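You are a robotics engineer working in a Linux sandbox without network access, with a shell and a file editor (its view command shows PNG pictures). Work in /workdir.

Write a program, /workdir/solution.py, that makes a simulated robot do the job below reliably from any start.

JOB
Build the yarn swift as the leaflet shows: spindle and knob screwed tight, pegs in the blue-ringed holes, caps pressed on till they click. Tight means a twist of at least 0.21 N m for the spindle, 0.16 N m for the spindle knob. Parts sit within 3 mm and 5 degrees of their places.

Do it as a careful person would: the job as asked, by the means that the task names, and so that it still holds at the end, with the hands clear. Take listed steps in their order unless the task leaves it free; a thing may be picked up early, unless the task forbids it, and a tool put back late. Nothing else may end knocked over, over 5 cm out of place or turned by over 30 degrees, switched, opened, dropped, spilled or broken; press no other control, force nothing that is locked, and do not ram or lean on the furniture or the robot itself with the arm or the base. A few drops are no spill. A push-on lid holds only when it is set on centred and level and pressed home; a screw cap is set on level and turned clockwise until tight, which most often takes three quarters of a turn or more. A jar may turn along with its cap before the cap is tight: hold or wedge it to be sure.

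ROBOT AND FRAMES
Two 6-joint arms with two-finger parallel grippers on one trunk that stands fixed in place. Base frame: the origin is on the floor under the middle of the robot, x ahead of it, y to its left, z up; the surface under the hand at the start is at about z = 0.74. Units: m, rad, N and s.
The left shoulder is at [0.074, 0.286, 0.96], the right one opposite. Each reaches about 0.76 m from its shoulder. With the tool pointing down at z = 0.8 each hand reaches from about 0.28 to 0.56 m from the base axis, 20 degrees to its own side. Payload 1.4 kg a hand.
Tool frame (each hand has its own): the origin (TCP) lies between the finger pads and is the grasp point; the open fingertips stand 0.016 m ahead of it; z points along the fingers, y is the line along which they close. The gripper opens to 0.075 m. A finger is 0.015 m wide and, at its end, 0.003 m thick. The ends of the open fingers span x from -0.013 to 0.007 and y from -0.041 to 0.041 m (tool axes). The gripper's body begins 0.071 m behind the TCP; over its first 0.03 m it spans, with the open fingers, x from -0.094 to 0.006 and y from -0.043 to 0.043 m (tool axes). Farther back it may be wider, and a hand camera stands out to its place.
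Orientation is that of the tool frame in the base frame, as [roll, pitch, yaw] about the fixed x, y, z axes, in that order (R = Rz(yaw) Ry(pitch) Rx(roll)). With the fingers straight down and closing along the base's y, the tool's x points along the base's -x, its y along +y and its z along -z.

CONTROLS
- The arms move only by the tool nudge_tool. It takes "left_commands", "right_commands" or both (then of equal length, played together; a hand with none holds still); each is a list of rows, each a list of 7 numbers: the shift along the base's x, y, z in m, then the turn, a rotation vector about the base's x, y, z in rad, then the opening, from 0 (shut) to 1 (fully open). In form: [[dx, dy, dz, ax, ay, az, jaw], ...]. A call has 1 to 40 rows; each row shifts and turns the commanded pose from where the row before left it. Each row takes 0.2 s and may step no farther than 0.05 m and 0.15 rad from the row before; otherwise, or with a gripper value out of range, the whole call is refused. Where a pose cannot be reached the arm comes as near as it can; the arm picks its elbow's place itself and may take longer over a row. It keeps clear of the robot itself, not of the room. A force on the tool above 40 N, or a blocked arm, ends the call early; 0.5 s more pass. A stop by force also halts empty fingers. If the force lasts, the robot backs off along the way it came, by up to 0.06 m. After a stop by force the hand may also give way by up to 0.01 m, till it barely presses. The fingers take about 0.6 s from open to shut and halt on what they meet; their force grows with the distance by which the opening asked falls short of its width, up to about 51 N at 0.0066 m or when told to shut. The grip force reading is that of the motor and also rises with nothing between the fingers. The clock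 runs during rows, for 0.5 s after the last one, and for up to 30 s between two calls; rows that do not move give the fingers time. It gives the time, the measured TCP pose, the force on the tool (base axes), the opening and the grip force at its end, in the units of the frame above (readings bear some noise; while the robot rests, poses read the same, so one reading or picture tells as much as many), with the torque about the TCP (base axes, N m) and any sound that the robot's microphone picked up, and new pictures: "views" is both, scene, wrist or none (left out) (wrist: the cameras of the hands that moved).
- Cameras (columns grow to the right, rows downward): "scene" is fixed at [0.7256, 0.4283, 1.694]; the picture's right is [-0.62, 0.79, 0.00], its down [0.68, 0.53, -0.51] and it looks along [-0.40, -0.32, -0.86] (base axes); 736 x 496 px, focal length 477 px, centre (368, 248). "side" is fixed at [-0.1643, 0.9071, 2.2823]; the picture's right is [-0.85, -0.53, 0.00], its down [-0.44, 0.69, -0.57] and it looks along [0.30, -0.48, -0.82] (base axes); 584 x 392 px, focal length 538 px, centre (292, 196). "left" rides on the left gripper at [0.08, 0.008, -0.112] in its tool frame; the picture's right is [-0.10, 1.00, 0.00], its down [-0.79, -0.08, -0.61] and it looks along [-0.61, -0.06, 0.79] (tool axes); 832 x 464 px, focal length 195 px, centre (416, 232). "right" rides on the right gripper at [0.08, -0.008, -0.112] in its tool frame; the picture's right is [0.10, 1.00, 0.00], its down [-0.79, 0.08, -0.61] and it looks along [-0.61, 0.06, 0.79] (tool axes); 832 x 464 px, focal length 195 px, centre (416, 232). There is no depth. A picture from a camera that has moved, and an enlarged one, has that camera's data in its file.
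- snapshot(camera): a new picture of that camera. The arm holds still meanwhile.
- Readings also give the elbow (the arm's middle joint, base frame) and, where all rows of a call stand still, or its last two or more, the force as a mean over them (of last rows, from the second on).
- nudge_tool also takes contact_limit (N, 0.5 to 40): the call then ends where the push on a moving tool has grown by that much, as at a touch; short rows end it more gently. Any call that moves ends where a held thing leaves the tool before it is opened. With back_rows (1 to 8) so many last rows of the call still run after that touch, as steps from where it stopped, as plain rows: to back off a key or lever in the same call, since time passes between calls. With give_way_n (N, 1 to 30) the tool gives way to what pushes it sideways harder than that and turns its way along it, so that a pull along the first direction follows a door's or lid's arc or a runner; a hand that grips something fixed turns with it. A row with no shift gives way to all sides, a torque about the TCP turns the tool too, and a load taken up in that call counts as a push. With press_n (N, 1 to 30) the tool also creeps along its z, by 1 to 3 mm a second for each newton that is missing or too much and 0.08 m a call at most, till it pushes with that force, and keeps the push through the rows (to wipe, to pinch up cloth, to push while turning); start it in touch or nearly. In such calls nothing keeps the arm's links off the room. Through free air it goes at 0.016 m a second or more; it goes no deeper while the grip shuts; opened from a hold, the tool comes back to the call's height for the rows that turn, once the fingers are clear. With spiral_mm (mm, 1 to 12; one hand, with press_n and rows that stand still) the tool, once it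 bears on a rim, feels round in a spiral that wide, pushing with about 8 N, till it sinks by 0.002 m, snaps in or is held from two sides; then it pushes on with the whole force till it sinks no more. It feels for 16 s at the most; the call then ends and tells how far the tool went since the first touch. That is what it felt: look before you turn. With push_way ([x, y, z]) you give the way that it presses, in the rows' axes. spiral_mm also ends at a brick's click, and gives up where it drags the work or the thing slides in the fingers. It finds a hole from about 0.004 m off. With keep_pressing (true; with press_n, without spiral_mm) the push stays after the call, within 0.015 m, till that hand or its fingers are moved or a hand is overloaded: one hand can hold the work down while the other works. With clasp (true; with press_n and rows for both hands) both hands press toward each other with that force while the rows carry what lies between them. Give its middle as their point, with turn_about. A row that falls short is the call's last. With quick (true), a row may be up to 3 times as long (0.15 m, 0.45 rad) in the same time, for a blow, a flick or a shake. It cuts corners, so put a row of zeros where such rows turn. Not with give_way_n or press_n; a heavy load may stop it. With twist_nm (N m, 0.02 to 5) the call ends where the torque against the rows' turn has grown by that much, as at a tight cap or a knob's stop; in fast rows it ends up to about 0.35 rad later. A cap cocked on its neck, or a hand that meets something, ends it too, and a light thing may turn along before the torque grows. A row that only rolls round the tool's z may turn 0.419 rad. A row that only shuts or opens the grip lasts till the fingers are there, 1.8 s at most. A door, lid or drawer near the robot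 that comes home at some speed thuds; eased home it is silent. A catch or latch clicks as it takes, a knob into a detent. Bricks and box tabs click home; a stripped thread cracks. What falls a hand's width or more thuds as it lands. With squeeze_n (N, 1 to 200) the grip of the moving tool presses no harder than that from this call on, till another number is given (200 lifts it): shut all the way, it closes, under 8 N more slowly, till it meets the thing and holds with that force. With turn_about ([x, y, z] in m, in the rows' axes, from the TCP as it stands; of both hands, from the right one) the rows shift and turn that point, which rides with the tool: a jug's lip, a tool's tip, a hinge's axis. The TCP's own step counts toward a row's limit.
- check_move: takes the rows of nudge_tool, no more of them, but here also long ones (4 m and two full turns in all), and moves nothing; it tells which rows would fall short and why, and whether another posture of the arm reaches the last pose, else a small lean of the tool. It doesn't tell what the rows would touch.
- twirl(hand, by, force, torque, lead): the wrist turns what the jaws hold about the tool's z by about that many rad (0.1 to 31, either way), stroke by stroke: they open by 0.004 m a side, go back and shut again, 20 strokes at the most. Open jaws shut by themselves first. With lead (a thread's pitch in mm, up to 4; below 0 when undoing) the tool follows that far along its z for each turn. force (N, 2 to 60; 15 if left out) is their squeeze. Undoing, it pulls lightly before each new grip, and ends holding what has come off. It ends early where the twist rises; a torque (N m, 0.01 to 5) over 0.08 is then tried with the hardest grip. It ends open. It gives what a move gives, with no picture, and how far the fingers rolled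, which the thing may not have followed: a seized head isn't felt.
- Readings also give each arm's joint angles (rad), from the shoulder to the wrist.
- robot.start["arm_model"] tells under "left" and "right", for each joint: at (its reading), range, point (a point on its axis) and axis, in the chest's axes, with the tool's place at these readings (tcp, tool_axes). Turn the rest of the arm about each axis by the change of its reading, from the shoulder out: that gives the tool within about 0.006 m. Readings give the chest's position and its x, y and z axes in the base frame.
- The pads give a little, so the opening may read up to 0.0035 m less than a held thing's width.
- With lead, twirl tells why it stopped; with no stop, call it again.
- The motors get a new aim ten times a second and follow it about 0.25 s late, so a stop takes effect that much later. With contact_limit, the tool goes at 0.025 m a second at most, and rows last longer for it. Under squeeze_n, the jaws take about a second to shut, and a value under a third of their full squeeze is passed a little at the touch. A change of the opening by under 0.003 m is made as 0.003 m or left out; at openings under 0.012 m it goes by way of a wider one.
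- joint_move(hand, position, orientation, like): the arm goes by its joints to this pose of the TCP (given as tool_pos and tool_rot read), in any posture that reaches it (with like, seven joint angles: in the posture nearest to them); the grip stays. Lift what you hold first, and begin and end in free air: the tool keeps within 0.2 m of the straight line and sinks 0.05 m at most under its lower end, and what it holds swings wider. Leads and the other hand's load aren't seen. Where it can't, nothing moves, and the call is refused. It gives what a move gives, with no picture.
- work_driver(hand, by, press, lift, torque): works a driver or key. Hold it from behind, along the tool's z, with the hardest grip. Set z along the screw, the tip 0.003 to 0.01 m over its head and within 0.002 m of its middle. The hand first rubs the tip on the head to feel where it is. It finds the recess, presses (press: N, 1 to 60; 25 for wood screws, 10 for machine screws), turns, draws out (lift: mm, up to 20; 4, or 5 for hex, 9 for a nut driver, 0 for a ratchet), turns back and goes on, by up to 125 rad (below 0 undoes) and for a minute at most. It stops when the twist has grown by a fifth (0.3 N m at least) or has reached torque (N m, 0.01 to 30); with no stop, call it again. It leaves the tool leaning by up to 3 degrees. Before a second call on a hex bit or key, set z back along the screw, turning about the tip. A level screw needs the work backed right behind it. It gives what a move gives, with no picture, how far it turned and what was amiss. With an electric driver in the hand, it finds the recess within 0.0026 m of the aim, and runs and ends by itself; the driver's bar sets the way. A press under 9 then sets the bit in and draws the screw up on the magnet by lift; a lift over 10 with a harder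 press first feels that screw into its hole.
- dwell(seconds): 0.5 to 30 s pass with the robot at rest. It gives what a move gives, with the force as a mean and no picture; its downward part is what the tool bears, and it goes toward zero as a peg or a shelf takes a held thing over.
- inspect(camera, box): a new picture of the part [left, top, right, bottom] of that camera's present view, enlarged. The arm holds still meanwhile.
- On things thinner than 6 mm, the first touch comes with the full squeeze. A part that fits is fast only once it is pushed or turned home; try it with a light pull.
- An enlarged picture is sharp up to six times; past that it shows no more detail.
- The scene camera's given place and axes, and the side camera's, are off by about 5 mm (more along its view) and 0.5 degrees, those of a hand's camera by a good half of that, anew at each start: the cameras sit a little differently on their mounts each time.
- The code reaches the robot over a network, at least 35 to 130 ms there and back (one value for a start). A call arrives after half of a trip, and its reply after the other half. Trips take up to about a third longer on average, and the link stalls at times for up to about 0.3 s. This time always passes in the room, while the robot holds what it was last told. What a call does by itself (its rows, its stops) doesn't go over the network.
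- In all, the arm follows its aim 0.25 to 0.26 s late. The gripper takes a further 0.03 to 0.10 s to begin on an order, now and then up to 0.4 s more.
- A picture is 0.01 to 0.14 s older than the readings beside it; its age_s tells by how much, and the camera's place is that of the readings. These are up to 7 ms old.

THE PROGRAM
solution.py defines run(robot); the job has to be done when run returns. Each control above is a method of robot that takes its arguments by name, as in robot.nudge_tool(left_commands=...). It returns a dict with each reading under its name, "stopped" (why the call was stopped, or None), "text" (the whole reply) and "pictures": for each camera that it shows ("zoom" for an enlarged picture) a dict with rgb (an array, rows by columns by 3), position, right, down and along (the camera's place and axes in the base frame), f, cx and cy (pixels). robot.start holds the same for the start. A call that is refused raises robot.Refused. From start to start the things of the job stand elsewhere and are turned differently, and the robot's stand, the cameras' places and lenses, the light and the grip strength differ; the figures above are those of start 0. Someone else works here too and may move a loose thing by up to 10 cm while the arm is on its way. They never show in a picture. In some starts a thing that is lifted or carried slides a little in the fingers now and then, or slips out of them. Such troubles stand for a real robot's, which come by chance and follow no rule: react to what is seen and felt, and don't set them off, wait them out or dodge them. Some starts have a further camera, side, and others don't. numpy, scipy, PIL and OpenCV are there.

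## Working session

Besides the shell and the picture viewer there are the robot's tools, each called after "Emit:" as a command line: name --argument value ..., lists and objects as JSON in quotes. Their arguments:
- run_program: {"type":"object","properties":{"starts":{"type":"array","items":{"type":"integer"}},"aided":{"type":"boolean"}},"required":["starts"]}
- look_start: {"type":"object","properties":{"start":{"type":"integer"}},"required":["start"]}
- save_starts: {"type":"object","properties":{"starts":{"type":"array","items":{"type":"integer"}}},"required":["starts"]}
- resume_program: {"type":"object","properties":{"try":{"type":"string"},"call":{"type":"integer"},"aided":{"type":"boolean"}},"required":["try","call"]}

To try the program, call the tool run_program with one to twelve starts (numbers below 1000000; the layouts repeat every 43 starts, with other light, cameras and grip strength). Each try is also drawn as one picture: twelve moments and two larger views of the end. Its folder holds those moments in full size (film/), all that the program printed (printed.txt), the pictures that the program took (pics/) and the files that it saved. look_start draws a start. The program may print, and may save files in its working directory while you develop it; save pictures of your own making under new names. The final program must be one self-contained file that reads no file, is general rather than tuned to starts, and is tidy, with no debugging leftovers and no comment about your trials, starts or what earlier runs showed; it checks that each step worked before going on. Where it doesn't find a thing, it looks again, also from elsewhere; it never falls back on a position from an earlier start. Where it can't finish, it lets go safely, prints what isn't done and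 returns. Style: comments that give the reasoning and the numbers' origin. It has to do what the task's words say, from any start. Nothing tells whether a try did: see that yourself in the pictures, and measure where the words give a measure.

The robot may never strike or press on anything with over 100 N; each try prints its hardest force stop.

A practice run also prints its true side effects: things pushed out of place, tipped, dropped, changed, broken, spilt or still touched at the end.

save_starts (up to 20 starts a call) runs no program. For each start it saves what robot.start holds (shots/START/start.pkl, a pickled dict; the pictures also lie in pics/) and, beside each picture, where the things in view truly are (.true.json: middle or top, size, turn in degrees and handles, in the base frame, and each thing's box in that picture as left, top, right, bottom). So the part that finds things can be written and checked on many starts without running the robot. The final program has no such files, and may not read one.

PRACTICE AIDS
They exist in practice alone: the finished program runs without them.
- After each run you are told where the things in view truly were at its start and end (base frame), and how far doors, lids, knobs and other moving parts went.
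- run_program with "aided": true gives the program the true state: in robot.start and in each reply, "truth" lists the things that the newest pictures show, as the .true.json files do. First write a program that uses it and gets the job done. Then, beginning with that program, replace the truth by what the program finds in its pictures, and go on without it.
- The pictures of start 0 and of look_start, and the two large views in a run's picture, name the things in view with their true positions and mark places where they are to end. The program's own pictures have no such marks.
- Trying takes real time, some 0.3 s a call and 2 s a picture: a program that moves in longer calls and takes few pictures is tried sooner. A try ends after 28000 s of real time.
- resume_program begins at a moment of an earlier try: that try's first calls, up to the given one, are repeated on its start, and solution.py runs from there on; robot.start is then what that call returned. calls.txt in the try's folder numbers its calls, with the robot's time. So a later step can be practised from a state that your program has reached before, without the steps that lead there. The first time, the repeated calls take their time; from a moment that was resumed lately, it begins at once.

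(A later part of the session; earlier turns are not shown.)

```bash
cd /workdir && cat src/k_fitting.py src/l_job.py src/z_run.py
```

```text
# ---------------------------------------------------------------- fitting parts together

# Both threads are M8.
PITCH = 1.25 * MM


def assembly(bench, body):
    """The pale foot under this body, and all that has play on it.

    Each is put back on its seat, so that errors don't add up from look to look.
    """
    while body.parent:
        body = body.parent
    body.put(flat([*body.p[:2], TABLE_TOP], yaw_of(body.T)))
    parts = [thing for thing in bench.things if thing.rides_on(body) and thing is not body and thing.play is not None]
    for part in parts:
        if part.goal:
            part.local = pose(part.goal.local[:3, 3], part.local[:3, :3])
    return [body, *parts]


def seat_of(body, goal):
    return nearest_spin(body.shape, goal.T, body.T)


def height_over(body, goal):
    return (inv(goal.T) @ body.T)[2, 3]


def is_on(body, goal, height):
    """Whether a part sits over its goal within the 3 mm and 5 degrees allowed, and no higher than this."""
    miss = step_between(seat_of(body, goal), body.T)
    return norm(miss[:2]) < 3 * MM and miss[2] < height and norm(miss[3:5]) < 5 * DEG


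def look_at_swift(bench, arm, body, least=0.35):
    """Measure the swift, with this part of it enlarged. The base must still be there, and the part match at least so well."""
    swift = assembly(bench, body)
    shares = bench.look(arm, swift, body.middle)
    if shares[swift[0]] < 0.35:
        raise Lost(swift[0])
    if shares[body] < least:
        raise Lost(body)


def look_at_joint(bench, arm, goal):
    """Measure the held part against its goal."""
    swift = assembly(bench, goal.target)
    shares = look_in_hand(bench, arm, swift, np.array([goal.T[:3, 3], arm.held.p]))
    if shares[swift[0]] < 0.35:
        raise Lost(swift[0])
    if goal.target.shape is PEG and shares[goal.target] < 0.35:
        raise Lost(goal.target)


def line_up(bench, arm, goal, height, aside):
    """Bring the held part to this height over its goal, by looking and correcting. False if it needs a new plan."""
    body = arm.held
    for _ in range(5):
        look_at_joint(bench, arm, goal)
        wanted = shifted(seat_of(body, goal), Z * height + aside)
        miss = step_between(body.T, wanted)
        print(f"miss {off(body.T, wanted)}")  #dbg
        if norm(miss[:2]) > 0.025 or norm(miss[3:]) > 12 * DEG:
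            return False
        if norm(miss[:2]) < 0.7 * MM and abs(miss[2]) < 2 * MM and norm(miss[3:]) < 0.8 * DEG:
            break
        # Sideways first, as long as the part is well above.
        if norm(miss[:2]) > 3 * MM and miss[2] < -5 * MM:
            arm.line(shifted(wanted, -Z * (miss[2] + 5 * MM)) @ arm.grasp, 0.3)
        arm.line(wanted @ arm.grasp, 0.3)
        if norm(miss[:2]) < 2 * MM and abs(miss[2]) < 3 * MM and norm(miss[3:]) < 2 * DEG:
            if norm((body.p - wanted[:3, 3])[:2]) > 0.7 * MM:
                arm.line(wanted @ arm.grasp, 0.3)
            break
    return True


def lower(arm, goal, aside):
    """Let the held part down in steps, short ones where it enters, so that it bears with 5 N at most if it catches."""
    body = arm.held
    seat = shifted(seat_of(body, goal), aside)
    height = goal.entry + 0.004
    while height > goal.catch and body.p[2] - seat[2, 3] < height + 0.005:
        height = max(goal.catch, height - (0.003 if height > goal.entry - 0.003 else 0.008))
        arm.line(shifted(seat, Z * height) @ arm.grasp, 0.15, press=2 if height < goal.entry - 0.005 else 0.5)
        print(f"{height / MM:.0f}:{off(body.T, seat).split(' |')[0]})", end=" ")  #dbg


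def insert(bench, arm, goal):
    """Put the held part on its goal. Where it lands on a rim, lift it and try again, ever farther to the side.

    The cross gives way by a centimetre under a part that has missed, so only a look tells whether it is in.
    """
    mark(bench, f"hover{bench.robot.n}")  #dbg
    for attempt in range(12):
        aside = rot(Z * 2.4 * attempt)[0] * 0.6 * MM * np.sqrt(max(0, attempt - 2))
        if not line_up(bench, arm, goal, goal.entry + 0.004, aside):
            return False
        hover = arm.hand.T
        lower(arm, goal, aside)
        look_at_joint(bench, arm, goal)
        left = height_over(arm.held, goal) - goal.catch
        print(f"LEFT {left / MM:.1f}")  #dbg
        if left < min(3.5 * MM, 0.4 * (goal.entry - goal.catch)):
            return True
        arm.line(shifted(hover, Z * 0.003), 0.3)
    arm.mishaps.append(arm.q)
    return False


def set_level(body):
    body.local = pose(body.goal.local[:3, 3], swing(body.local[:3, 2], Z) @ body.local[:3, :3])


def ease(arm, goal):
    """Take the load off before letting go. With a part of the cross in hand, lead that level and toward its place.

    Let go while it is rocked, the cross would kick against the fingers and spin.
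    """
    body = goal.target
    while body.parent:
        set_level(body)
        if body.shape is PALE_ARM:
            amiss = step_between(body.T, seat_of(body, body.goal))[5]
            body.local = body.local @ pose(R=rot(Z * np.clip(amiss, -10 * DEG, 10 * DEG)))
        body = body.parent
    arm.line(shifted(seat_of(arm.held, goal), Z * goal.catch * bool(goal.twist)) @ arm.grasp, 0.15, press=0)


def build_in(body, goal):
    body.goal, body.play = goal, goal.play
    set_level(body)


def fit_part(bench, body, goal):
    """Fit a part that drops into its place, and look whether it stays there."""
    if not is_on(body, goal, 3 * MM) or any(arm.held is body for arm in bench.arms):
        arm = fetch(bench, body, goal)
        if not insert(bench, arm, goal):
            return
        ease(arm, goal)
        let_go(arm, goal.target)
        body.play = spread(0.4, 1.5, 1, 1.5)
        look_at_swift(bench, arm, body)
        print(f"SEATED? {body.name} {off(body.T, seat_of(body, goal))}")  #dbg
    # A peg's height shows badly, and the press on its cap will send it home.
    if is_on(body, goal, (6 if body.shape is PEG else 3) * MM):
        body.attach(goal.target)
        build_in(body, goal)


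def press_on(bench, cap, goal):
    """Press a cap down, ever harder, till it is heard to snap. The cross first rocks down by 9 mm."""
    arm = fetch(bench, cap, goal)
    arm.sounds, level = "", goal.T[2, 3]
    if not insert(bench, arm, goal):
        return
    seat = pose([*cap.p[:2], level - 0.009], cap.T[:3, :3])
    for press in (8, 12, 15, 18, 21, 24):
        if "snap" not in arm.sounds and cap.p[2] > seat[2, 3] - 0.013:
            arm.line(seat @ arm.grasp, 0.15, press=press)
            print(f"press {press} {off(cap.T, seat)}", end=" ")  #dbg
    ease(arm, goal)
    if "snap" in arm.sounds:
        let_go(arm, goal.target)
        build_in(cap, goal)
        cap.play = spread(0.3, 1, 0.5, 1)
        look_at_swift(bench, arm, cap)
        print(f"SEATED? cap {off(cap.T, seat_of(cap, goal))}")  #dbg
        build_in(cap, goal)


def twist_of(arm):
    """The twist on a screw: the lesser of what the roll joint's spring tells, less its friction, and the reading."""
    return min((arm.aim - arm.q - FRICTION)[5] * STIFFNESS[5], arm.reply[arm.side + "_ft_torque"][2])


def free_stroke(bench, arm, body, goal):
    """The hand's poses, 15 degrees apart, through the longest turn that it has room for on the screw's head."""
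    hold = pose(Z * (12 if body.shape is SPINDLE else 17) * MM, DOWN) @ pose(-PAD)
    poses = shifted(goal.T, Z * max(0, height_over(body, goal))) @ spins(body.shape) @ hold
    stances = Stances(arm, poses[None], 0, [width_of(body.shape, hold)], bench.obstacles(arm, [body]), 0.01, (0.006,))
    return poses[stances.stroke()]


def turn(arm, stroke, goal, far):
    """One stroke: one move if the seat is far. Near it the twist is read every 15 degrees, then every 3."""
    arm.steer([arm.joints_for(stroke[0])], press=12)
    path = [arm.joints_for(shifted(T, -Z * PITCH * i / 24)) for i, T in enumerate(stroke)]
    if far:
        arm.steer(path[1:], 0.8, press=12)
    else:
        steps, done = np.vstack([np.linspace(a, b, 5, endpoint=False) for a, b in zip(path, path[1:])]), 0
        while done + 5 < len(steps) and twist_of(arm) < goal.twist:
            done += 5 if twist_of(arm) < 0.12 else 1
            arm.steer([steps[done]], 0.8, press=12)
            print(f"{twist_of(arm) * 100:.0f}", end=" ")  #dbg
    twist = twist_of(arm)
    print(f"twist {twist:.2f}")  #dbg
    arm.steer([arm.q], press=0)
    return twist


def tighten(bench, arm, body, goal, to_go):
    """Turn a part down its thread, stroke by stroke, till it is tight. It has at least so far to go.

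    The hand bears down with 12 N all the while. That gives the feet some 0.5 N m of hold on the mat: enough
    to tighten against, and they would slip before a thread came to harm.
    """
    width, twist = 2 * body.shape.high[0], None
    for number in range(60):
        # A look is needed where the part wasn't felt or the feet may have slipped, and else at every third stroke.
        if twist is None or twist > 0.15 or number % 3 == 0:
            body.put(shifted(goal.T, Z * np.clip(height_over(body, goal), 0, goal.catch)))
            body.play = spread(0.1, 1.5, 0.1, 1)
            look_at_swift(bench, arm, body, 0.25 if twist is None else 0)
        # A twist that comes while the part is still high is a jam, not the seat.
        if twist and twist >= goal.twist and min(to_go, height_over(body, goal)) < 2 * MM:
            print(f"TIGHT h {height_over(body, goal) / MM:.1f} to go {to_go / MM:.1f}")  #dbg
            build_in(body, goal)
            return arm.rise(0.06)
        stroke = free_stroke(bench, arm, body, goal)
        if len(stroke) < 3:
            raise Trouble(f"no room to turn the {body.name}")
        now = np.argmax(stroke[:, :3, 0] @ arm.hand.T[:3, 0])
        if not number:
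            arm.line(stroke[now])
        arm.steer([arm.joints_for(T) for T in stroke[now::-1]])
        print(f"stroke {number} h {height_over(body, goal) / MM:.1f} hand {off(arm.hand.T, stroke[0]).split(' |')[0]}) yaw {yaw_of(goal.T) / DEG:.0f}", end=" ")  #dbg
        arm.jaws(0)
        twist = turn(arm, stroke, goal, to_go > 1.2 * MM) if abs(arm.width - width) < 0.005 else None
        if twist is not None and twist < goal.twist:
            advance = PITCH * (len(stroke) - 1) / 24
            to_go -= advance
            body.put(shifted(body.T, -Z * advance))
        arm.jaws(width + 0.012)
    raise Trouble(f"the {body.name} didn't become tight")


def screw_on(bench, body, goal):
    """Set a part on its thread, and tighten it with the hand that has the longer stroke there."""
    if is_on(body, goal, goal.catch + 2 * MM) and all(arm.held is not body for arm in bench.arms):
        clear_hands(bench)
        body.attach(goal.target)
        to_go = height_over(body, goal) - 2 * MM
    else:
        arm, to_go = fetch(bench, body, goal), goal.catch
        if not insert(bench, arm, goal):
            return
        ease(arm, goal)
        let_go(arm, goal.target)
    arm, stroke = max(((arm, free_stroke(bench, arm, body, goal)) for arm in bench.arms),
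                      key=lambda choice: len(choice[1]) - norm(choice[0].hand.p - body.p))
    if len(stroke) < 3:
        raise Trouble(f"no room to turn the {body.name}")
    park(bench, bench.other(arm))
    arm.opening = 2 * body.shape.high[0] + 0.012
    bench.travel(arm, arm.joints_for(backed_off(stroke[0], body.shape.high[2])))
    tighten(bench, arm, body, goal, to_go)


def square_cross(bench, cross):
    """Look at the finished swift. If the cross has spun from its place, lead it back by a cap between open fingers."""
    caps = [thing for thing in bench.things if thing.shape is CAP]
    holds = np.array([hold for hold in grips(CAP)[0] if hold[2, 2] < -0.8])
    options = []
    for arm, cap in itertools.product(bench.arms, caps):
        poses = cap.T @ spins(CAP) @ holds[:, None]
        outward = np.abs(poses[..., :3, 1] @ unit((cap.p - cross.p) * [1, 1, 0]))
        options.append((arm, cap, Stances(arm, poses, 6 * outward, [0.03] * len(holds), bench.obstacles(arm, [cap]), 0.04, (0.007,))))
    arm, cap, (cost, hand, opening) = min(((arm, cap, stances.best(hold)) for arm, cap, stances in options for hold in range(len(holds))),
                                          key=lambda option: option[2][0])
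    if cost == np.inf:
        raise Trouble("no cap can be reached to turn the cross by")
    hold = inv(cap.T) @ hand
    park(bench, bench.other(arm))
    arm.opening = opening
    bench.travel(arm, arm.joints_for(backed_off(hand, 0.04)))
    look_at_swift(bench, arm, cap.parent)
    amiss = step_between(cross.T, seat_of(cross, cross.goal))[5]
    print(f"CROSS {amiss / DEG:.1f}")  #dbg
    if 2 * DEG < abs(amiss) and norm((cap.T @ hold - hand)[:3, 3]) < 0.015:
        hand = cap.T @ hold
        arm.line(backed_off(hand, 0.02))
        arm.line(hand)
        arm.jaws(0.033)
        for share in (0.5, 1):
            spin = rot(Z * share * np.clip(amiss, -20 * DEG, 20 * DEG))
            arm.line(turned(hand, spin, cross.p), 0.08)
        cross.put(turned(cross.T, spin, cross.p))
        arm.jaws(0.033)
        arm.jaws(opening)
        arm.rise(0.04)
    return abs(amiss) <= 2 * DEG


# ---------------------------------------------------------------- the job

ARM_TURN = 45 * DEG
BLUE_HOLE = 0.15


def choose_site(bench, foot):
    """Where to build: clear of all else, and within reach for the bars, the screws and all four pegs."""
    table = bench.things[0]
    obstacles = [thing for thing in bench.things[1:] if thing is not foot] + [bench.stand]
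    layers = [(PALE_FOOT, 0, 0), (DARK_FOOT, 0, 90 * DEG), (PALE_ARM, 0.054, ARM_TURN), (DARK_ARM, 0.054, ARM_TURN + 90 * DEG)]
    holes = np.array([rot(Z * (ARM_TURN + i * 90 * DEG)) @ X * BLUE_HOLE for i in range(4)])
    # The hand must still get at the small parts from above when the cross is on.
    columns = [Body("column", PEG, pose([*thing.middle[:2], TABLE_TOP])) for thing in obstacles if thing.shape.is_round]

    def strain(T):
        def beyond(arm, points, easy):
            return (max(0, np.linalg.norm((np.atleast_2d(points) - arm.foot[:3, 3])[:, :2], axis=1).max() - easy) / 0.02) ** 2

        # Upright, a hand reaches 0.46 m from its arm's foot, and 0.42 m all the way round; leaning by 45 degrees,
        # 0.58 m with ease. The right hand is to set all four pegs, since a peg can't well be passed on.
        return (min(beyond(bench.left, T[:3, 3], 0.46), 4) + beyond(bench.right, apply(T, holes), 0.58) / 2
                + min(beyond(bench.right, T[:3, 3], 0.43), 2 + beyond(bench.left, T[:3, 3], 0.42)))

    def crowding(T):
        ghosts = [Body("ghost", shape, T @ flat(Z * z, yaw)) for shape, z, yaw in layers]
        ghosts += [Body("ghost", PEG, T @ pose(hole + Z * 0.06)) for hole in holes]
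        gap = room(ghosts, obstacles, 0.06)
        if gap < 0.008 or not all(on_mat(table, apply(bar.T, bar.shape.corners), 0.01) for bar in ghosts[:2]):
            return np.inf
        return 0.05 / gap + sum(8 * (1 - room([column], ghosts[2:], 0.05) / 0.05) ** 2 for column in columns)

    here = foot.T
    sites = [flat([*bench.random.uniform([0.3, -0.15], [0.5, 0.2]), TABLE_TOP], bench.random.uniform(0, np.pi)) for _ in range(3000)]
    # Leaving the foot where it lies saves a move, which is worth some strain.
    least, best = strain(here) + crowding(here) - 1.5 if not foot.parent and angle(foot.axis, Z) < 3 * DEG else np.inf, None
    for T in sorted(sites, key=strain):
        if strain(T) + 0.8 > least:
            break
        least, best = min((least, best), (strain(T) + crowding(T), T), key=lambda site: site[0])
    print(f"site {least:.1f}", None if best is None else (best[:2, 3].round(3), round(yaw_of(best) / DEG)), "from", here[:2, 3].round(3))  #dbg
    return best


def lay_foot(bench, foot, goal):
    """Lay the pale foot, stud up, where the swift can be built."""
    site = choose_site(bench, foot)
    if site is not None:
        arm = fetch(bench, foot, Goal(Body("site", T=site), np.eye(4)))
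        set_down(bench, arm, nearest_spin(PALE_FOOT, site, foot.T) @ arm.grasp)
        if not examine(bench, arm, foot):
            raise Lost(foot)
    if angle(foot.axis, Z) < 3 * DEG:
        foot.goal, foot.play = goal, spread(2, 0.4, 0.15, 1.5)


Step = collections.namedtuple("Step", "number name action parts goal")


def leaflet(kit):
    """The leaflet's steps. The heights follow from the parts' sizes; the twists are well over the 0.21 and 0.16 N m asked."""
    # A lapped bar can turn by a degree in its notch.
    foot, cross, lapped = kit.pale_foot, kit.pale_arm, spread(0.15, 0.1, 0.05, 0.6)
    holes = [Goal(bar, pose([x, 0, 0.006]), 0.014, play=spread(0.3, 0.5, 1.5, 1))
             for bar in (kit.pale_arm, kit.dark_arm) for x in (-BLUE_HOLE, BLUE_HOLE)]
    return [
        Step(1, "lay the pale foot", lay_foot, [foot], Goal(foot, np.eye(4))),
        Step(2, "fit the dark foot", fit_part, [kit.dark_foot], Goal(foot, flat(Z * 0, 90 * DEG), 0.026, play=lapped)),
        Step(3, "screw the spindle on", screw_on, [kit.spindle], Goal(foot, pose(Z * 0.024), 0.014, 0.0075, twist=0.36)),
        Step(4, "fit the bush", fit_part, [kit.bush], Goal(foot, pose(Z * 0.042), 0.045)),
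        Step(5, "fit the pale arm", fit_part, [cross], Goal(foot, flat(Z * 0.054, ARM_TURN), 0.033, play=spread(0.4, 0.4, 1.5, 2))),
        Step(6, "fit the dark arm", fit_part, [kit.dark_arm], Goal(cross, flat(Z * 0, 90 * DEG), 0.033, play=lapped)),
        Step(7, "screw the knob on", screw_on, [kit.knob], Goal(foot, pose(Z * 0.075), 0.012, 0.0065, twist=0.3)),
        *(Step(8, "fit a peg", fit_part, kit.pegs, hole) for hole in holes),
        *(Step(9, "press a cap on", press_on, kit.caps, Goal(peg, pose(Z * 0.109), 0.008, 0.002)) for peg in kit.pegs)]


def undone(bench, steps):
    """The steps still to do. Of like ones the farthest comes first, so that the arm needn't reach over a peg."""
    return sorted((step for step in steps if all(part.goal is not step.goal for part in step.parts)),
                  key=lambda step: (step.number, -norm(step.goal.T[:3, 3] - bench.right.foot[:3, 3])))


def next_part(bench, parts):
    """Of the like parts not yet built in: the one that was begun with, else the one with the most room round it."""
    def freedom(part):
        return room([part], [thing for thing in bench.things[1:] if thing is not part and thing.shape is not RACK], 0.04)

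    return max((part for part in parts if part.goal is None), key=lambda part: (part.parent is not None, freedom(part)))


def build(bench, kit, steps):
    """Do the first step that isn't done till none is left, finding again whatever gets lost on the way."""
    tries, missing, troubles = collections.Counter(), [], 0
    while True:
        step = next(iter(undone(bench, steps)), None)
        part, task = (next_part(bench, step.parts), step.goal) if step else (kit.pale_arm, None)
        mark(bench, f"step{len(steps) - len(undone(bench, steps))}_{tries[task]}")  #dbg
        tries[task] += 1
        if tries[task] > 15:
            raise Trouble("fifteen tries failed")
        try:
            if troubles:
                clear_hands(bench)
                # Where the same step runs into trouble twice running, the part may not lie as was thought.
                if troubles > 1 and not missing and part.parent is None:
                    missing.append(part)
            if missing:
                seek(bench, missing[-1])
                missing.pop()
            elif step:
                step.action(bench, part, step.goal)
            elif square_cross(bench, kit.pale_arm):
                return
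            troubles = 0
        except Lost as lost:
            body = lost.args[0]
            print("LOST", body.name)  #dbg
            for arm in bench.arms:
                if arm.held is body:
                    arm.held = None
                    body.attach(None)
            missing += [body] * (body not in missing)
        except Trouble as trouble:
            print("Starting the step anew:", trouble)
            troubles += 1


def finish(bench, steps):
    """Set down what is still in hand, fold the arms away, and tell what isn't done."""
    for _ in range(3):
        try:
            clear_hands(bench)
            break
        except Lost:
            for arm in bench.arms:
                arm.held = None if arm.width < 0.005 else arm.held
        except Trouble as trouble:
            print("The hands aren't clear yet:", trouble)
    left = collections.Counter(step.name for step in undone(bench, steps))
    print("Not done: " + ", ".join(name + f" ({count} times)" * (count > 1) for name, count in left.items()) if left else "The swift is built.")


def run(robot):
    bench, kit = Bench(robot), Kit()
    steps = leaflet(kit)
    try:
        survey(bench, kit)
        build(bench, kit, steps)
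    except Trouble as trouble:
        print("Giving up:", trouble)
    finally:
        finish(bench, steps)
```

```bash
cd /workdir && cat dev/dbg.py dev/lib.py dev/relook.py /tmp/z.py; ls dev
```

```text
# ---- development helpers
import os,pickle,time,glob,json
from PIL import Image
np.set_printoptions(precision=2,suppress=True,linewidth=170)
def off(A,B):
    d=step_between(B,A); return '('+' '.join(f'{v:.1f}' for v in d[:3]/MM)+' | '+' '.join(f'{v:.1f}' for v in d[3:]/DEG)+')'
def draw(picture,fitted,bodies,reach=1.5):
    im=picture.rgb.clip(0,255).astype(np.uint8)
    for b in fitted:
        e=Edges(picture,b,bodies)
        if not len(e.local): continue
        e.search(reach*MM); _,miss,_=e.misses()
        ok=(np.abs(miss)<0.5*MM+0.8/e.scale)&(e.weight>0.1)
        for p,o,c in zip(picture.project(apply(b.T,e.local)),ok,e.crease):
            cv2.circle(im,tuple(np.round((p-0.5)*16).astype(int)),18,((0,0,255) if c else (255,0,255)) if o else (255,0,0),-1,cv2.LINE_AA,4)
    return im
SHOTS=[0]
def shot(pictures,fitted,bodies,tag):
    SHOTS[0]+=1; ims=[draw(p,fitted,bodies) for p in pictures]; H=max(i.shape[0] for i in ims)
    Image.fromarray(np.hstack([np.pad(i,((0,H-i.shape[0]),(0,0),(0,0))) for i in ims])).save(f's{SHOTS[0]:03d}_{tag}.jpg',quality=80)
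    print(f'[{SHOTS[0]}]',end=' ')
_SHAPES={k:v for k,v in list(globals().items()) if isinstance(v,Shape)}
_CLASSES={k:v for k,v in list(globals().items()) if isinstance(v,type) and k in('Body','Arm','Bench','Kit','Goal','Solid','Shape','Step')}
_FUNCS={k:globals()[k] for k in('lay_foot','fit_part','screw_on','press_on')}
def save_state(b,name):
    class P(pickle.Pickler):
        def persistent_id(s,o):
            if isinstance(o,Shape):
                for k,v in _SHAPES.items():
                    if v is o: return k
                return 'none'
            if isinstance(o,type) and o.__name__ in _CLASSES: return o.__name__
            if callable(o) and getattr(o,'__name__','') in _FUNCS: return o.__name__
            if o is b.robot and o is not None: return 'robot'
            if isinstance(o,Picture) or (isinstance(o,dict) and 'rgb' in o): return 'none'
    with open(name+'.pkl','wb') as f: P(f).dump(b)
def load_state(robot,path):
    class U(pickle.Unpickler):
        def persistent_load(s,k): return robot if k=='robot' else None if k=='none' else {**_SHAPES,**_CLASSES,**_FUNCS}[k]
    b=U(open(path,'rb')).load()
    for a in b.arms: a.hand.shape=hand_shape(round(a.width/MM))
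    return b
class Counted:
    def __init__(s,r): s.r=r; s.n=0; s.start=r.start; s.Refused=r.Refused
    def __getattr__(s,k):
        f=getattr(s.r,k)
        def g(**kw):
            s.n+=1; r=f(**kw)
            extra=[l for l in r['text'].split('\n')[1:] if not l.startswith(('left_','right_','chest ','clock','stops so far')) and 'joints allow' not in l and l.strip()] if k not in('snapshot','inspect') else []
            if r.get('stopped') or extra: print('   !',k,s.n,r.get('stopped'),'|'.join(extra)[:400])
            return r
        return g
import traceback
def here(): return int(os.path.basename(os.getcwd()).split('start')[1])
def resumed(robot,run,name):
    b=load_state(Counted(robot),f'/workdir/runs/{run}_start{here()}/{name}.pkl')
    b.robot.n=getattr(b,'ncalls',0); return b
def mark(b,name):
    b.ncalls=b.robot.n
    if name=='take': return save_state(b,f'take{b.ncalls}')
    save_state(b,name); print(f'== {name} call {b.robot.n} t {max(a.reply["clock"] for a in b.arms):.0f} cpu {time.process_time():.0f}')
def guarded(b,f):
    try: f(b,b.kit)
    except Exception as e:
        tb=traceback.extract_tb(e.__traceback__); print('CRASH',repr(e),' < '.join(f'{t.name}:{t.lineno}' for t in tb[::-1][:6])); mark(b,'crash')
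import glob,sys,os,json,pickle,time
sys.path.insert(0,'/workdir/dev')
from util import montage,loadpic,planeview
for _f in sorted(glob.glob('/workdir/src/[a-y]_*.py'))+['/workdir/dev/dbg.py']: exec(compile(open(_f).read(),_f,'exec'))
SH={'pale swift foot':PALE_FOOT,'dark swift foot':DARK_FOOT,'pale swift arm':PALE_ARM,'dark swift arm':DARK_ARM,'spindle':SPINDLE,'nylon bush':BUSH,'spindle knob':KNOB,'skein peg':PEG,'peg cap':CAP,'peg rack':RACK,'bar rest':REST}
def truthlist(s):
    out={}
    for f in glob.glob(f'/workdir/shots/{s}/pics/*.true.json'):
        for t in json.load(open(f))['things']: out[t['name'],tuple(t['centre'])]=t
    return list(out.values())
def truebodies(things,flatonly=True):
    B=[]
    for t in things:
        if t['name'] not in SH or (t['tilt']>1 and flatonly): continue
        yaw=(t['yaw']+(90 if t['name'] in('peg rack','bar rest') else 0))*DEG
        B.append(Body(t['name'],SH[t['name']],flat([*t['centre'][:2],t['foot_top_z'][0]],yaw)))
    have={b.name:b for b in B}
    if 'peg rack' in have and 'bar rest' not in have: B.append(Body('bar rest',REST,shifted(have['peg rack'].T,[.04,.67,0])))
    if 'bar rest' in have and 'peg rack' not in have: B.append(Body('peg rack',RACK,shifted(have['bar rest'].T,[-.04,-.67,0])))
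    return B
def wire(picture,bodies,k=1,col=(255,0,0),im=None):
    if im is None: im=cv2.resize(picture.rgb.clip(0,255).astype(np.uint8),None,fx=k,fy=k,interpolation=cv2.INTER_CUBIC)
    for b in bodies:
        eye=apply(inv(b.T),picture.camera.p)
        for so in b.shape.solids:
            f=so.height(eye)>0;a_,b_=f[so.face_a],f[so.face_b]
            for i in np.flatnonzero((a_!=b_)|(a_&so.sharp)):
                P=apply(b.T,[so.starts[i],so.ends[i]])
                if ((P-picture.camera.p)@picture.camera.axis).min()<0.01:continue
                u=np.round((picture.project(P)*k-0.5)*16).clip(-1e6,1e6).astype(int)
                cv2.line(im,tuple(u[0]),tuple(u[1]),col,1,cv2.LINE_AA,4)
    return im
NAMES={'pale foot':'pale swift foot','dark foot':'dark swift foot','pale arm':'pale swift arm','dark arm':'dark swift arm','spindle':'spindle','bush':'nylon bush','knob':'spindle knob','peg':'skein peg','cap':'peg cap','rack':'peg rack','rest':'bar rest'}
def report(b,s,lim=4):
    TL=truthlist(s%43)
    if not TL: return
    TB={t.name:t for t in truebodies(TL)}; sh=b.things[0].p-TB['bar rest'].p-[.16,-.335,0]
    for x in b.things[1:]:
        tr=[t for t in TL if t['name']==NAMES.get(x.name)]
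        if not tr: continue
        t=min(tr,key=lambda t:norm(x.middle-sh-t['centre'])); e=(x.middle-sh-t['centre'])*1000; ti=angle(x.axis,Z)/DEG
        if norm(e)>lim or abs(ti-t['tilt'])>8: print(f"[{x.name} {e.round().astype(int)} {ti:.0f}/{t['tilt']}]",end=' ')
    print('things',len(b.things))
exec(open('/workdir/dev/lib.py').read())
def pairs(d):
    """(call number, side, wide file, zoom file) of all looks of a run."""
    files=sorted(glob.glob(d+'/pics/*.png'),key=lambda f:int(os.path.basename(f).split('_')[0]))
    files=[f for f in files if not os.path.basename(f).startswith('000')]
    calls=[l.split() for l in open(d+'/calls.txt') if l.split()[-1] in('snapshot','inspect')]
    assert len(calls)==len(files),(len(calls),len(files))
    return [(int(c[0]),os.path.basename(f)[:-4].split('_')[1],f,g) for c,f,g in zip(calls,files,files[1:]) if 'zoom' in g and 'zoom' not in f]
class Stub:
    def __init__(s): s.n=0
    def snapshot(s,camera): return {'pictures':{camera:s.wide}}
    def inspect(s,camera,box): return {'pictures':{'zoom':s.zoom}}
def goto(b,pair,width=None):
    _,side,f,g=pair; a=getattr(b,side); b.robot=Stub(); b.robot.wide,b.robot.zoom=loadpic(f),loadpic(g)
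    T=camera_pose(b.robot.wide)@inv(a.mount)
    a.take_in({side+'_tool_pos':T[:3,3],side+'_tool_rot':Rotation.from_matrix(T[:3,:3]).as_euler('xyz'),side+'_grip_width':a.width if width is None else width,'text':''})
    return a
def state(d,name):
    b=load_state(None,f'{d}/{name}.pkl'); return b,[p for p in pairs(d) if p[0]>b.ncalls]
import sys; sys.path.insert(0,'/workdir/dev')
from util import *
# usage: z.py scale cols run:n,n,n[w] ...
ims=[]
for a in sys.argv[3:]:
    d,ns=a.split(':'); d=d.replace('_','_start')
    for n in ns.split(','):
        im=np.array(Image.open(glob.glob(f'/workdir/runs/{d}/s{int(n.rstrip("w")):03d}_*.jpg')[0])); im=im[:,:832] if n.endswith('w') else im[:,-832:]
        im=im.copy(); cv2.putText(im,f'{d[-2:]}:{n}',(5,30),0,1,(255,255,0),2); ims.append(im)
montage(ims,int(sys.argv[2]),scale=float(sys.argv[1]))
__pycache__
build.sh
dbg.py
dry.py
lib.py
main.py
mock.py
relook.py
replay.py
util.py
```

```bash
cd /workdir && for s in 1 6; do echo "#### $s"; awk '/== step7_0/{f=1} f' runs/027_start$s/printed.txt | cut -c1-330 | head -48; done
```

```text
#### 1
== step7_0 call 696 t 1115 cpu 144
plan peg 4.6 stops 0 [('r', 14, 45, 0.8), ('r', 14, 45, 0.9)]
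examine peg 0.92 (5.3 0.5 -1.7 | 0.1 -0.8 -0.1) tilt 1
[92] examine peg 0.93 (-0.8 0.1 0.7 | -0.1 1.4 -0.0) tilt 1
[93] at grip (0.2 0.5 0.2 | -0.1 -0.0 -0.1) width 14.6
[94] peg 0.96/113 in hand (-0.3 0.0 -0.8 | -2.4 -0.2 -0.4) plan peg 0.9 stops 0 [('r', 0, 43, 0.9)]
AMISS (1.1 4.8 6.8 | 0.7 -0.6 0.6)
== hover709 call 709 t 1130 cpu 146
[95] peg 0.98/100 in hand (-0.3 -0.8 0.8 | -0.6 -0.1 -0.3) miss (3.5 4.9 18.3 | 1.0 -1.6 0.0)
[96] peg 0.95/66 in hand (-0.2 -0.0 -0.8 | 1.2 0.0 -0.2) miss (-2.1 0.6 1.7 | -0.7 1.2 -0.0)
AMISS (-0.0 -0.2 -9.5 | -0.3 0.5 0.2)
[97] peg 0.95/55 in hand (-0.1 -0.1 -0.6 | 1.3 0.1 -0.2) miss (-1.5 -0.9 -5.8 | -1.1 -0.2 0.0)
[98] peg 0.96/53 in hand (-0.0 -0.4 0.4 | 0.8 0.0 -0.1) miss (-0.0 -1.0 -6.4 | -0.6 2.2 0.0)
[99] peg 0.97/59 in hand (-0.1 0.1 -0.7 | 1.1 0.0 -0.3) miss (1.1 -4.1 -0.4 | -0.9 1.3 -0.0)
15:(-2.1 -0.1 14.6) 12:(-3.7 -1.4 11.8) 9:(-2.7 -0.9 9.0) 1:(-3.0 -1.5 3.3) 0:(-2.6 -1.2 3.0) [100] peg 0.98/53 in hand (0.0 -0.1 -0.1 | 0.7 0.0 -0.2) LEFT 12.1
[101] peg 0.98/55 in hand (0.0 -0.3 0.6 | 0.3 -0.0 -0.2) miss (-2.3 -2.3 -1.8 | -0.9 1.4 0.0)
[102] peg 1.00/60 in hand (-0.0 0.2 -0.9 | 1.2 0.1 -0.2) miss (-0.4 -0.6 1.5 | -0.8 1.1 0.0)
15:(-5.0 -2.0 10.7) 12:(-1.2 -0.3 13.3) 9:(-1.7 -0.9 10.2) 1:(-2.8 -1.8 3.1) 0:(-2.6 -1.5 2.8) [103] peg 1.00/53 in hand (0.1 -0.1 -0.2 | 0.6 0.0 -0.2) LEFT 11.9
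[104] peg 1.00/61 in hand (-0.0 0.2 -0.3 | 0.6 0.0 -0.3) miss (-1.5 -1.1 2.0 | -0.7 1.1 0.0)
15:(-0.8 -0.4 16.6) 12:(-1.3 -0.6 13.8) 9:(-1.1 -0.6 12.5) 1:(0.5 -0.8 3.3) 0:(0.4 -0.5 3.0) [105] peg 1.00/53 in hand (0.0 0.1 -0.6 | 0.7 0.1 -0.3) LEFT 11.5
[106] peg 0.98/61 in hand (-0.0 -0.1 0.4 | 0.0 -0.0 -0.4) miss (-1.9 0.4 -0.5 | -0.6 1.0 0.0)
15:(-0.7 -0.1 17.0) 12:(-0.3 0.2 15.5) 9:(-1.6 -0.6 11.9) 1:(-1.8 -1.1 3.2) 0:(-1.6 -0.9 3.2) [107] peg 0.98/55 in hand (0.0 0.1 -0.5 | 0.5 0.1 -0.3) LEFT 12.0
[108] peg 1.00/63 in hand (0.1 -0.1 0.3 | 0.2 0.0 -0.3) miss (-0.2 -1.0 1.8 | -0.4 0.6 0.0)
15:(-1.6 -0.8 15.5) 12:(-2.0 -1.2 13.5) 9:(-1.1 -0.7 10.6) 1:(-1.5 -0.8 2.6) 0:(-1.1 -0.6 2.8) [109] peg 1.00/53 in hand (0.0 0.2 -0.6 | 0.5 0.1 -0.3) LEFT 12.2
[110] peg 1.00/60 pale arm 0.69/300 in hand (0.0 -0.2 0.4 | 0.0 0.0 -0.3) miss (-2.5 -2.0 0.4 | -0.4 0.3 0.0)
[111] peg 1.00/64 in hand (0.0 -0.0 0.1 | 0.1 0.0 -0.3) miss (1.3 0.7 2.4 | -0.1 0.1 0.0)
15:(-1.5 -0.1 16.2) 12:(-0.9 0.3 15.0) 9:(-0.8 0.2 11.3) 1:(-0.3 -2.3 1.8) 0:(-0.2 -4.2 -1.9) [112] peg 1.00/43 in hand (0.2 -0.7 0.5 | 0.1 0.0 -0.2) LEFT 3.1
[113]  SEATED? peg (1.5 -0.8 -0.9 | -0.7 -0.5 -0.0)
== step8_0 call 803 t 1203 cpu 157
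plan peg 4.4 stops 0 [('r', 52, 30, 0.5), ('r', 52, 30, 0.8)]
AMISS (0.9 -2.0 8.1 | -0.0 -0.9 0.1)
examine peg 0.93 (2.1 -0.5 -2.6 | 0.1 1.0 0.0) tilt 1
[114] examine peg 0.94 (2.0 0.2 0.7 | -0.0 -0.6 -0.0) tilt 0
[115] at grip (0.2 -0.0 0.4 | -0.1 -0.0 0.1) width 14.6
AMISS (-1.8 1.3 -7.8 | 0.1 0.6 0.1)
[116] peg 0.94/81 in hand (0.0 0.2 -1.1 | -3.4 -0.2 -0.2) Starting the step anew: no grip brings the peg to its place
== step8_1 call 815 t 1214 cpu 162
Starting the step anew: no place to set the peg down
== step8_2 call 816 t 1220 cpu 163
Starting the step anew: no place to set the peg down
== step8_3 call 817 t 1222 cpu 164
Starting the step anew: no place to set the peg down
== step8_4 call 818 t 1224 cpu 165
Starting the step anew: no place to set the peg down
== step8_5 call 818 t 1224 cpu 166
Starting the step anew: no place to set the peg down
== step8_6 call 818 t 1224 cpu 167
Starting the step anew: no place to set the peg down
#### 6
== step7_0 call 547 t 907 cpu 126
plan peg 4.7 stops 0 [('r', 14, 45, 0.8), ('r', 14, 45, 0.8)]
examine peg 0.91 (4.5 2.4 -2.4 | -0.2 0.8 -0.0) tilt 1
[69] examine peg 0.90 (-1.9 -0.8 0.9 | -1.1 4.0 0.0) tilt 5
[70] at grip (-0.1 0.6 -1.7 | 0.1 0.2 0.1) width 14.3
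[71] peg 0.83/126 in hand (-0.9 1.4 0.3 | -2.3 -0.2 -0.8) plan peg 0.8 stops 0 [('r', 0, 43, 0.8)]
== hover560 call 560 t 921 cpu 128
[72] peg 0.97/63 in hand (-1.0 -0.8 -0.1 | -0.0 -0.2 -0.9) miss (-2.1 1.3 13.0 | -0.2 -0.5 -0.0)
[73] peg 0.90/49 in hand (-0.9 -1.8 1.0 | -0.6 -0.2 -0.8) miss (-1.5 2.4 -1.2 | 0.6 -0.4 -0.0)
[74] peg 0.91/43 in hand (-0.9 -0.6 1.1 | -0.3 -0.2 -0.8) miss (-2.0 1.6 -2.1 | 0.4 0.1 -0.0)
[75] peg 0.92/50 in hand (-1.0 -0.2 0.1 | -0.0 -0.2 -0.9) miss (2.4 0.8 1.6 | 0.1 -0.7 -0.0)
[76] peg 0.91/47 in hand (-0.9 -0.0 -0.1 | 0.1 -0.2 -0.9) miss (0.8 1.6 0.4 | 0.2 -0.1 -0.0)
15:(-2.0 -4.2 11.5) 12:(-0.3 -2.2 11.0) 9:(-1.3 -2.3 6.1) 1:(-2.3 -2.4 0.7) 0:(-1.6 -1.6 0.9) [77] peg 0.89/38 in hand (-0.6 -0.4 0.1 | 0.2 -0.1 -0.7) LEFT 9.1
AMISS (-1.5 -1.7 -8.2 | -0.5 0.6 -0.0)
[78] peg 0.87/38 in hand (-0.7 -0.0 -0.2 | 0.3 -0.1 -0.7) miss (-1.5 -2.7 -6.1 | -0.6 1.4 0.0)
[79] peg 0.91/43 in hand (-0.7 -0.2 0.4 | -0.1 -0.2 -0.8) miss (-0.0 0.1 -2.4 | 0.2 0.4 0.0)
15:(1.0 -0.2 17.1) 12:(0.9 0.7 17.0) [80] peg 0.91/46 in hand (-0.8 -0.1 0.4 | -0.5 -0.2 -0.9) LEFT 17.4
[81] peg 0.93/56 in hand (-0.7 0.3 -0.8 | 0.4 -0.1 -0.7) miss (1.2 0.7 5.9 | -0.0 -0.5 -0.0)
[82] peg 0.92/48 in hand (-0.7 -0.2 0.1 | 0.1 -0.1 -0.8) miss (0.3 0.8 1.0 | -0.2 -0.5 -0.0)
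15:(-0.4 -2.0 16.2) 12:(-1.2 -2.3 13.5) 9:(-1.3 -2.0 11.3) 1:(-2.2 -3.2 0.5) 0:(-2.2 -2.6 0.1) [83] peg 0.86/37 in hand (-0.5 -0.2 -0.0 | 0.2 -0.1 -0.6) LEFT 8.8
[84] peg 0.91/44 in hand (-0.6 -0.2 0.7 | -0.4 -0.2 -0.7) miss (-1.1 0.2 -1.1 | 0.6 0.5 -0.0)
15:(-1.4 -1.2 15.8) 12:(-1.8 -1.2 14.1) 9:(-1.8 -1.8 10.5) 1:(-2.7 -2.5 0.5) 0:(-2.5 -2.4 0.7) [85] peg 0.89/36 in hand (-0.4 0.1 -0.7 | 0.5 -0.1 -0.6) LEFT 8.7
[86] peg 0.89/45 in hand (-0.5 -0.2 0.6 | -0.4 -0.2 -0.6) miss (-0.7 -0.4 0.4 | -0.1 0.4 0.0)
15:(-1.1 -0.9 13.7) 12:(-1.5 -1.9 10.1) 9:(0.5 0.0 10.0) 1:(-1.0 -1.1 1.1) 0:(-1.0 -1.0 0.9) [87] peg 0.89/36 in hand (-0.4 0.4 -1.5 | 1.0 -0.0 -0.5) LEFT 9.2
[88] peg 0.87/38 in hand (-0.5 0.1 -0.5 | 0.5 -0.1 -0.6) miss (-4.9 -4.8 -2.2 | -1.6 1.5 0.0)
[89] peg 0.90/52 in hand (-0.6 0.1 -0.7 | 0.5 -0.1 -0.7) miss (-0.8 0.7 2.1 | -0.1 -0.1 0.0)
15:(0.0 0.0 16.4) 12:(1.1 -1.0 16.1) 9:(-0.3 -0.3 12.5) 1:(-1.7 -2.3 2.9) 0:(-1.7 -2.1 2.2) [90] peg 0.90/40 in hand (-0.4 -0.1 0.2 | 0.1 -0.1 -0.6) LEFT 9.9
[91] peg 0.90/52 in hand (-0.5 -0.4 0.7 | -0.3 -0.1 -0.7) miss (2.0 2.4 2.7 | 0.1 -0.1 -0.0)
[92] peg 0.90/52 in hand (-0.5 0.0 -0.2 | 0.1 -0.1 -0.7) miss (1.2 1.9 2.7 | 0.2 -0.3 -0.0)
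[93] peg 0.92/48 in hand (-0.5 0.1 0.1 | -0.1 -0.1 -0.7) miss (0.5 1.3 1.0 | 0.1 -0.3 -0.0)
15:(-0.1 -0.6 16.6) 12:(-0.9 -0.9 14.5) 9:(-1.4 -1.5 11.9) 1:(-2.5 -2.6 0.5) 0:(-2.1 -2.7 0.5) [94] peg 0.89/38 in hand (-0.3 -0.1 -0.1 | 0.2 -0.1 -0.5) LEFT 9.4
[95] peg 0.92/52 in hand (-0.4 -0.0 0.1 | -0.1 -0.1 -0.7) miss (2.4 -1.0 2.1 | -0.2 -0.4 -0.0)
[96] peg 0.88/52 in hand (-0.4 -0.1 0.1 | 0.0 -0.1 -0.7) miss (1.9 0.3 1.5 | 0.2 -0.2 -0.0)
15:(-1.1 -0.6 14.7) 12:(-2.4 -2.0 11.9) 9:(-0.0 0.2 13.2) 1:(-2.8 -2.5 2.2) 0:(-2.6 -2.6 1.8) [97] peg 0.87/38 in hand (-0.2 0.1 -0.4 | 0.4 -0.1 -0.4) LEFT 9.5
[98] peg 0.91/56 in hand (-0.4 0.1 -0.4 | 0.2 -0.1 -0.6) miss (-2.1 0.6 5.6 | -0.1 0.5 0.0)
[99] peg 0.90/50 in hand (-0.4 -0.1 0.1 | 0.1 -0.1 -0.6) miss (-0.4 0.2 1.3 | -0.5 -0.2 0.0)
15:(-2.5 -1.6 12.9) 12:(-1.1 -2.5 11.9) 9:(-1.6 -2.9 8.9) 1:(-2.1 -2.8 1.6) 0:(-2.0 -2.7 1.1) [100] peg 0.90/40 in hand (-0.2 -0.1 0.0 | 0.1 -0.1 -0.5) LEFT 9.7
[101] peg 0.93/54 in hand (-0.3 0.1 0.1 | -0.2 -0.1 -0.6) miss (4.9 -0.2 3.9 | -0.5 -0.2 0.0)
[102] peg 0.92/48 in hand (-0.3 -0.3 1.3 | -1.1 -0.2 -0.6) miss (2.2 0.9 0.3 | 0.9 -0.9 -0.0)
[103] peg 0.92/48 in hand (-0.2 -0.2 0.5 | -0.4 -0.1 -0.5) miss (-0.5 -0.5 3.4 | 0.8 -0.4 -0.0)
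[104] peg 0.92/48 in hand (-0.2 0.0 -0.2 | 0.2 -0.1 -0.5) miss (1.5 0.4 2.3 | 0.2 -0.1 -0.0)
15:(-1.1 -0.5 14.2) 12:(-3.4 -1.4 9.9) 9:(-1.9 -0.4 9.3) 1:(-1.6 -2.1 -0.4) 0:(-1.7 -1.7 -0.2) [105] peg 0.89/37 in hand (-0.1 0.4 -1.3 | 0.9 -0.0 -0.4) LEFT 9.4
[106] peg 0.88/42 in hand (-0.2 -0.0 0.2 | 0.0 -0.1 -0.5) miss (-4.9 -4.7 0.0 | -0.9 0.8 0.0)
[107] peg 0.91/56 in hand (-0.2 -0.3 0.5 | -0.2 -0.1 -0.5) miss (1.3 1.3 5.0 | 0.5 -0.2 -0.0)
[108] peg 0.92/52 in hand (-0.2 0.2 -0.5 | 0.3 -0.1 -0.5) miss (1.0 -0.9 1.7 | -0.1 -0.2 -0.0)
15:(-1.1 -0.9 14.5) 12:(-1.8 -1.5 11.5) 9:(-2.4 -2.3 7.2) 1:(-3.0 -2.2 0.2) 0:(-2.6 -2.2 0.2) [109] peg 0.90/40 in hand (-0.1 0.4 -1.2 | 0.8 -0.0 -0.4) LEFT 9.9
[110] peg 0.88/40 in hand (-0.1 -0.3 0.7 | -0.3 -0.1 -0.5) miss (-0.8 1.5 -4.4 | -0.7 0.7 0.0)
[111] peg 0.92/48 in hand (-0.1 -0.4 1.5 | -1.1 -0.2 -0.5) miss (0.2 1.6 0.5 | 0.9 -0.6 -0.0)
```

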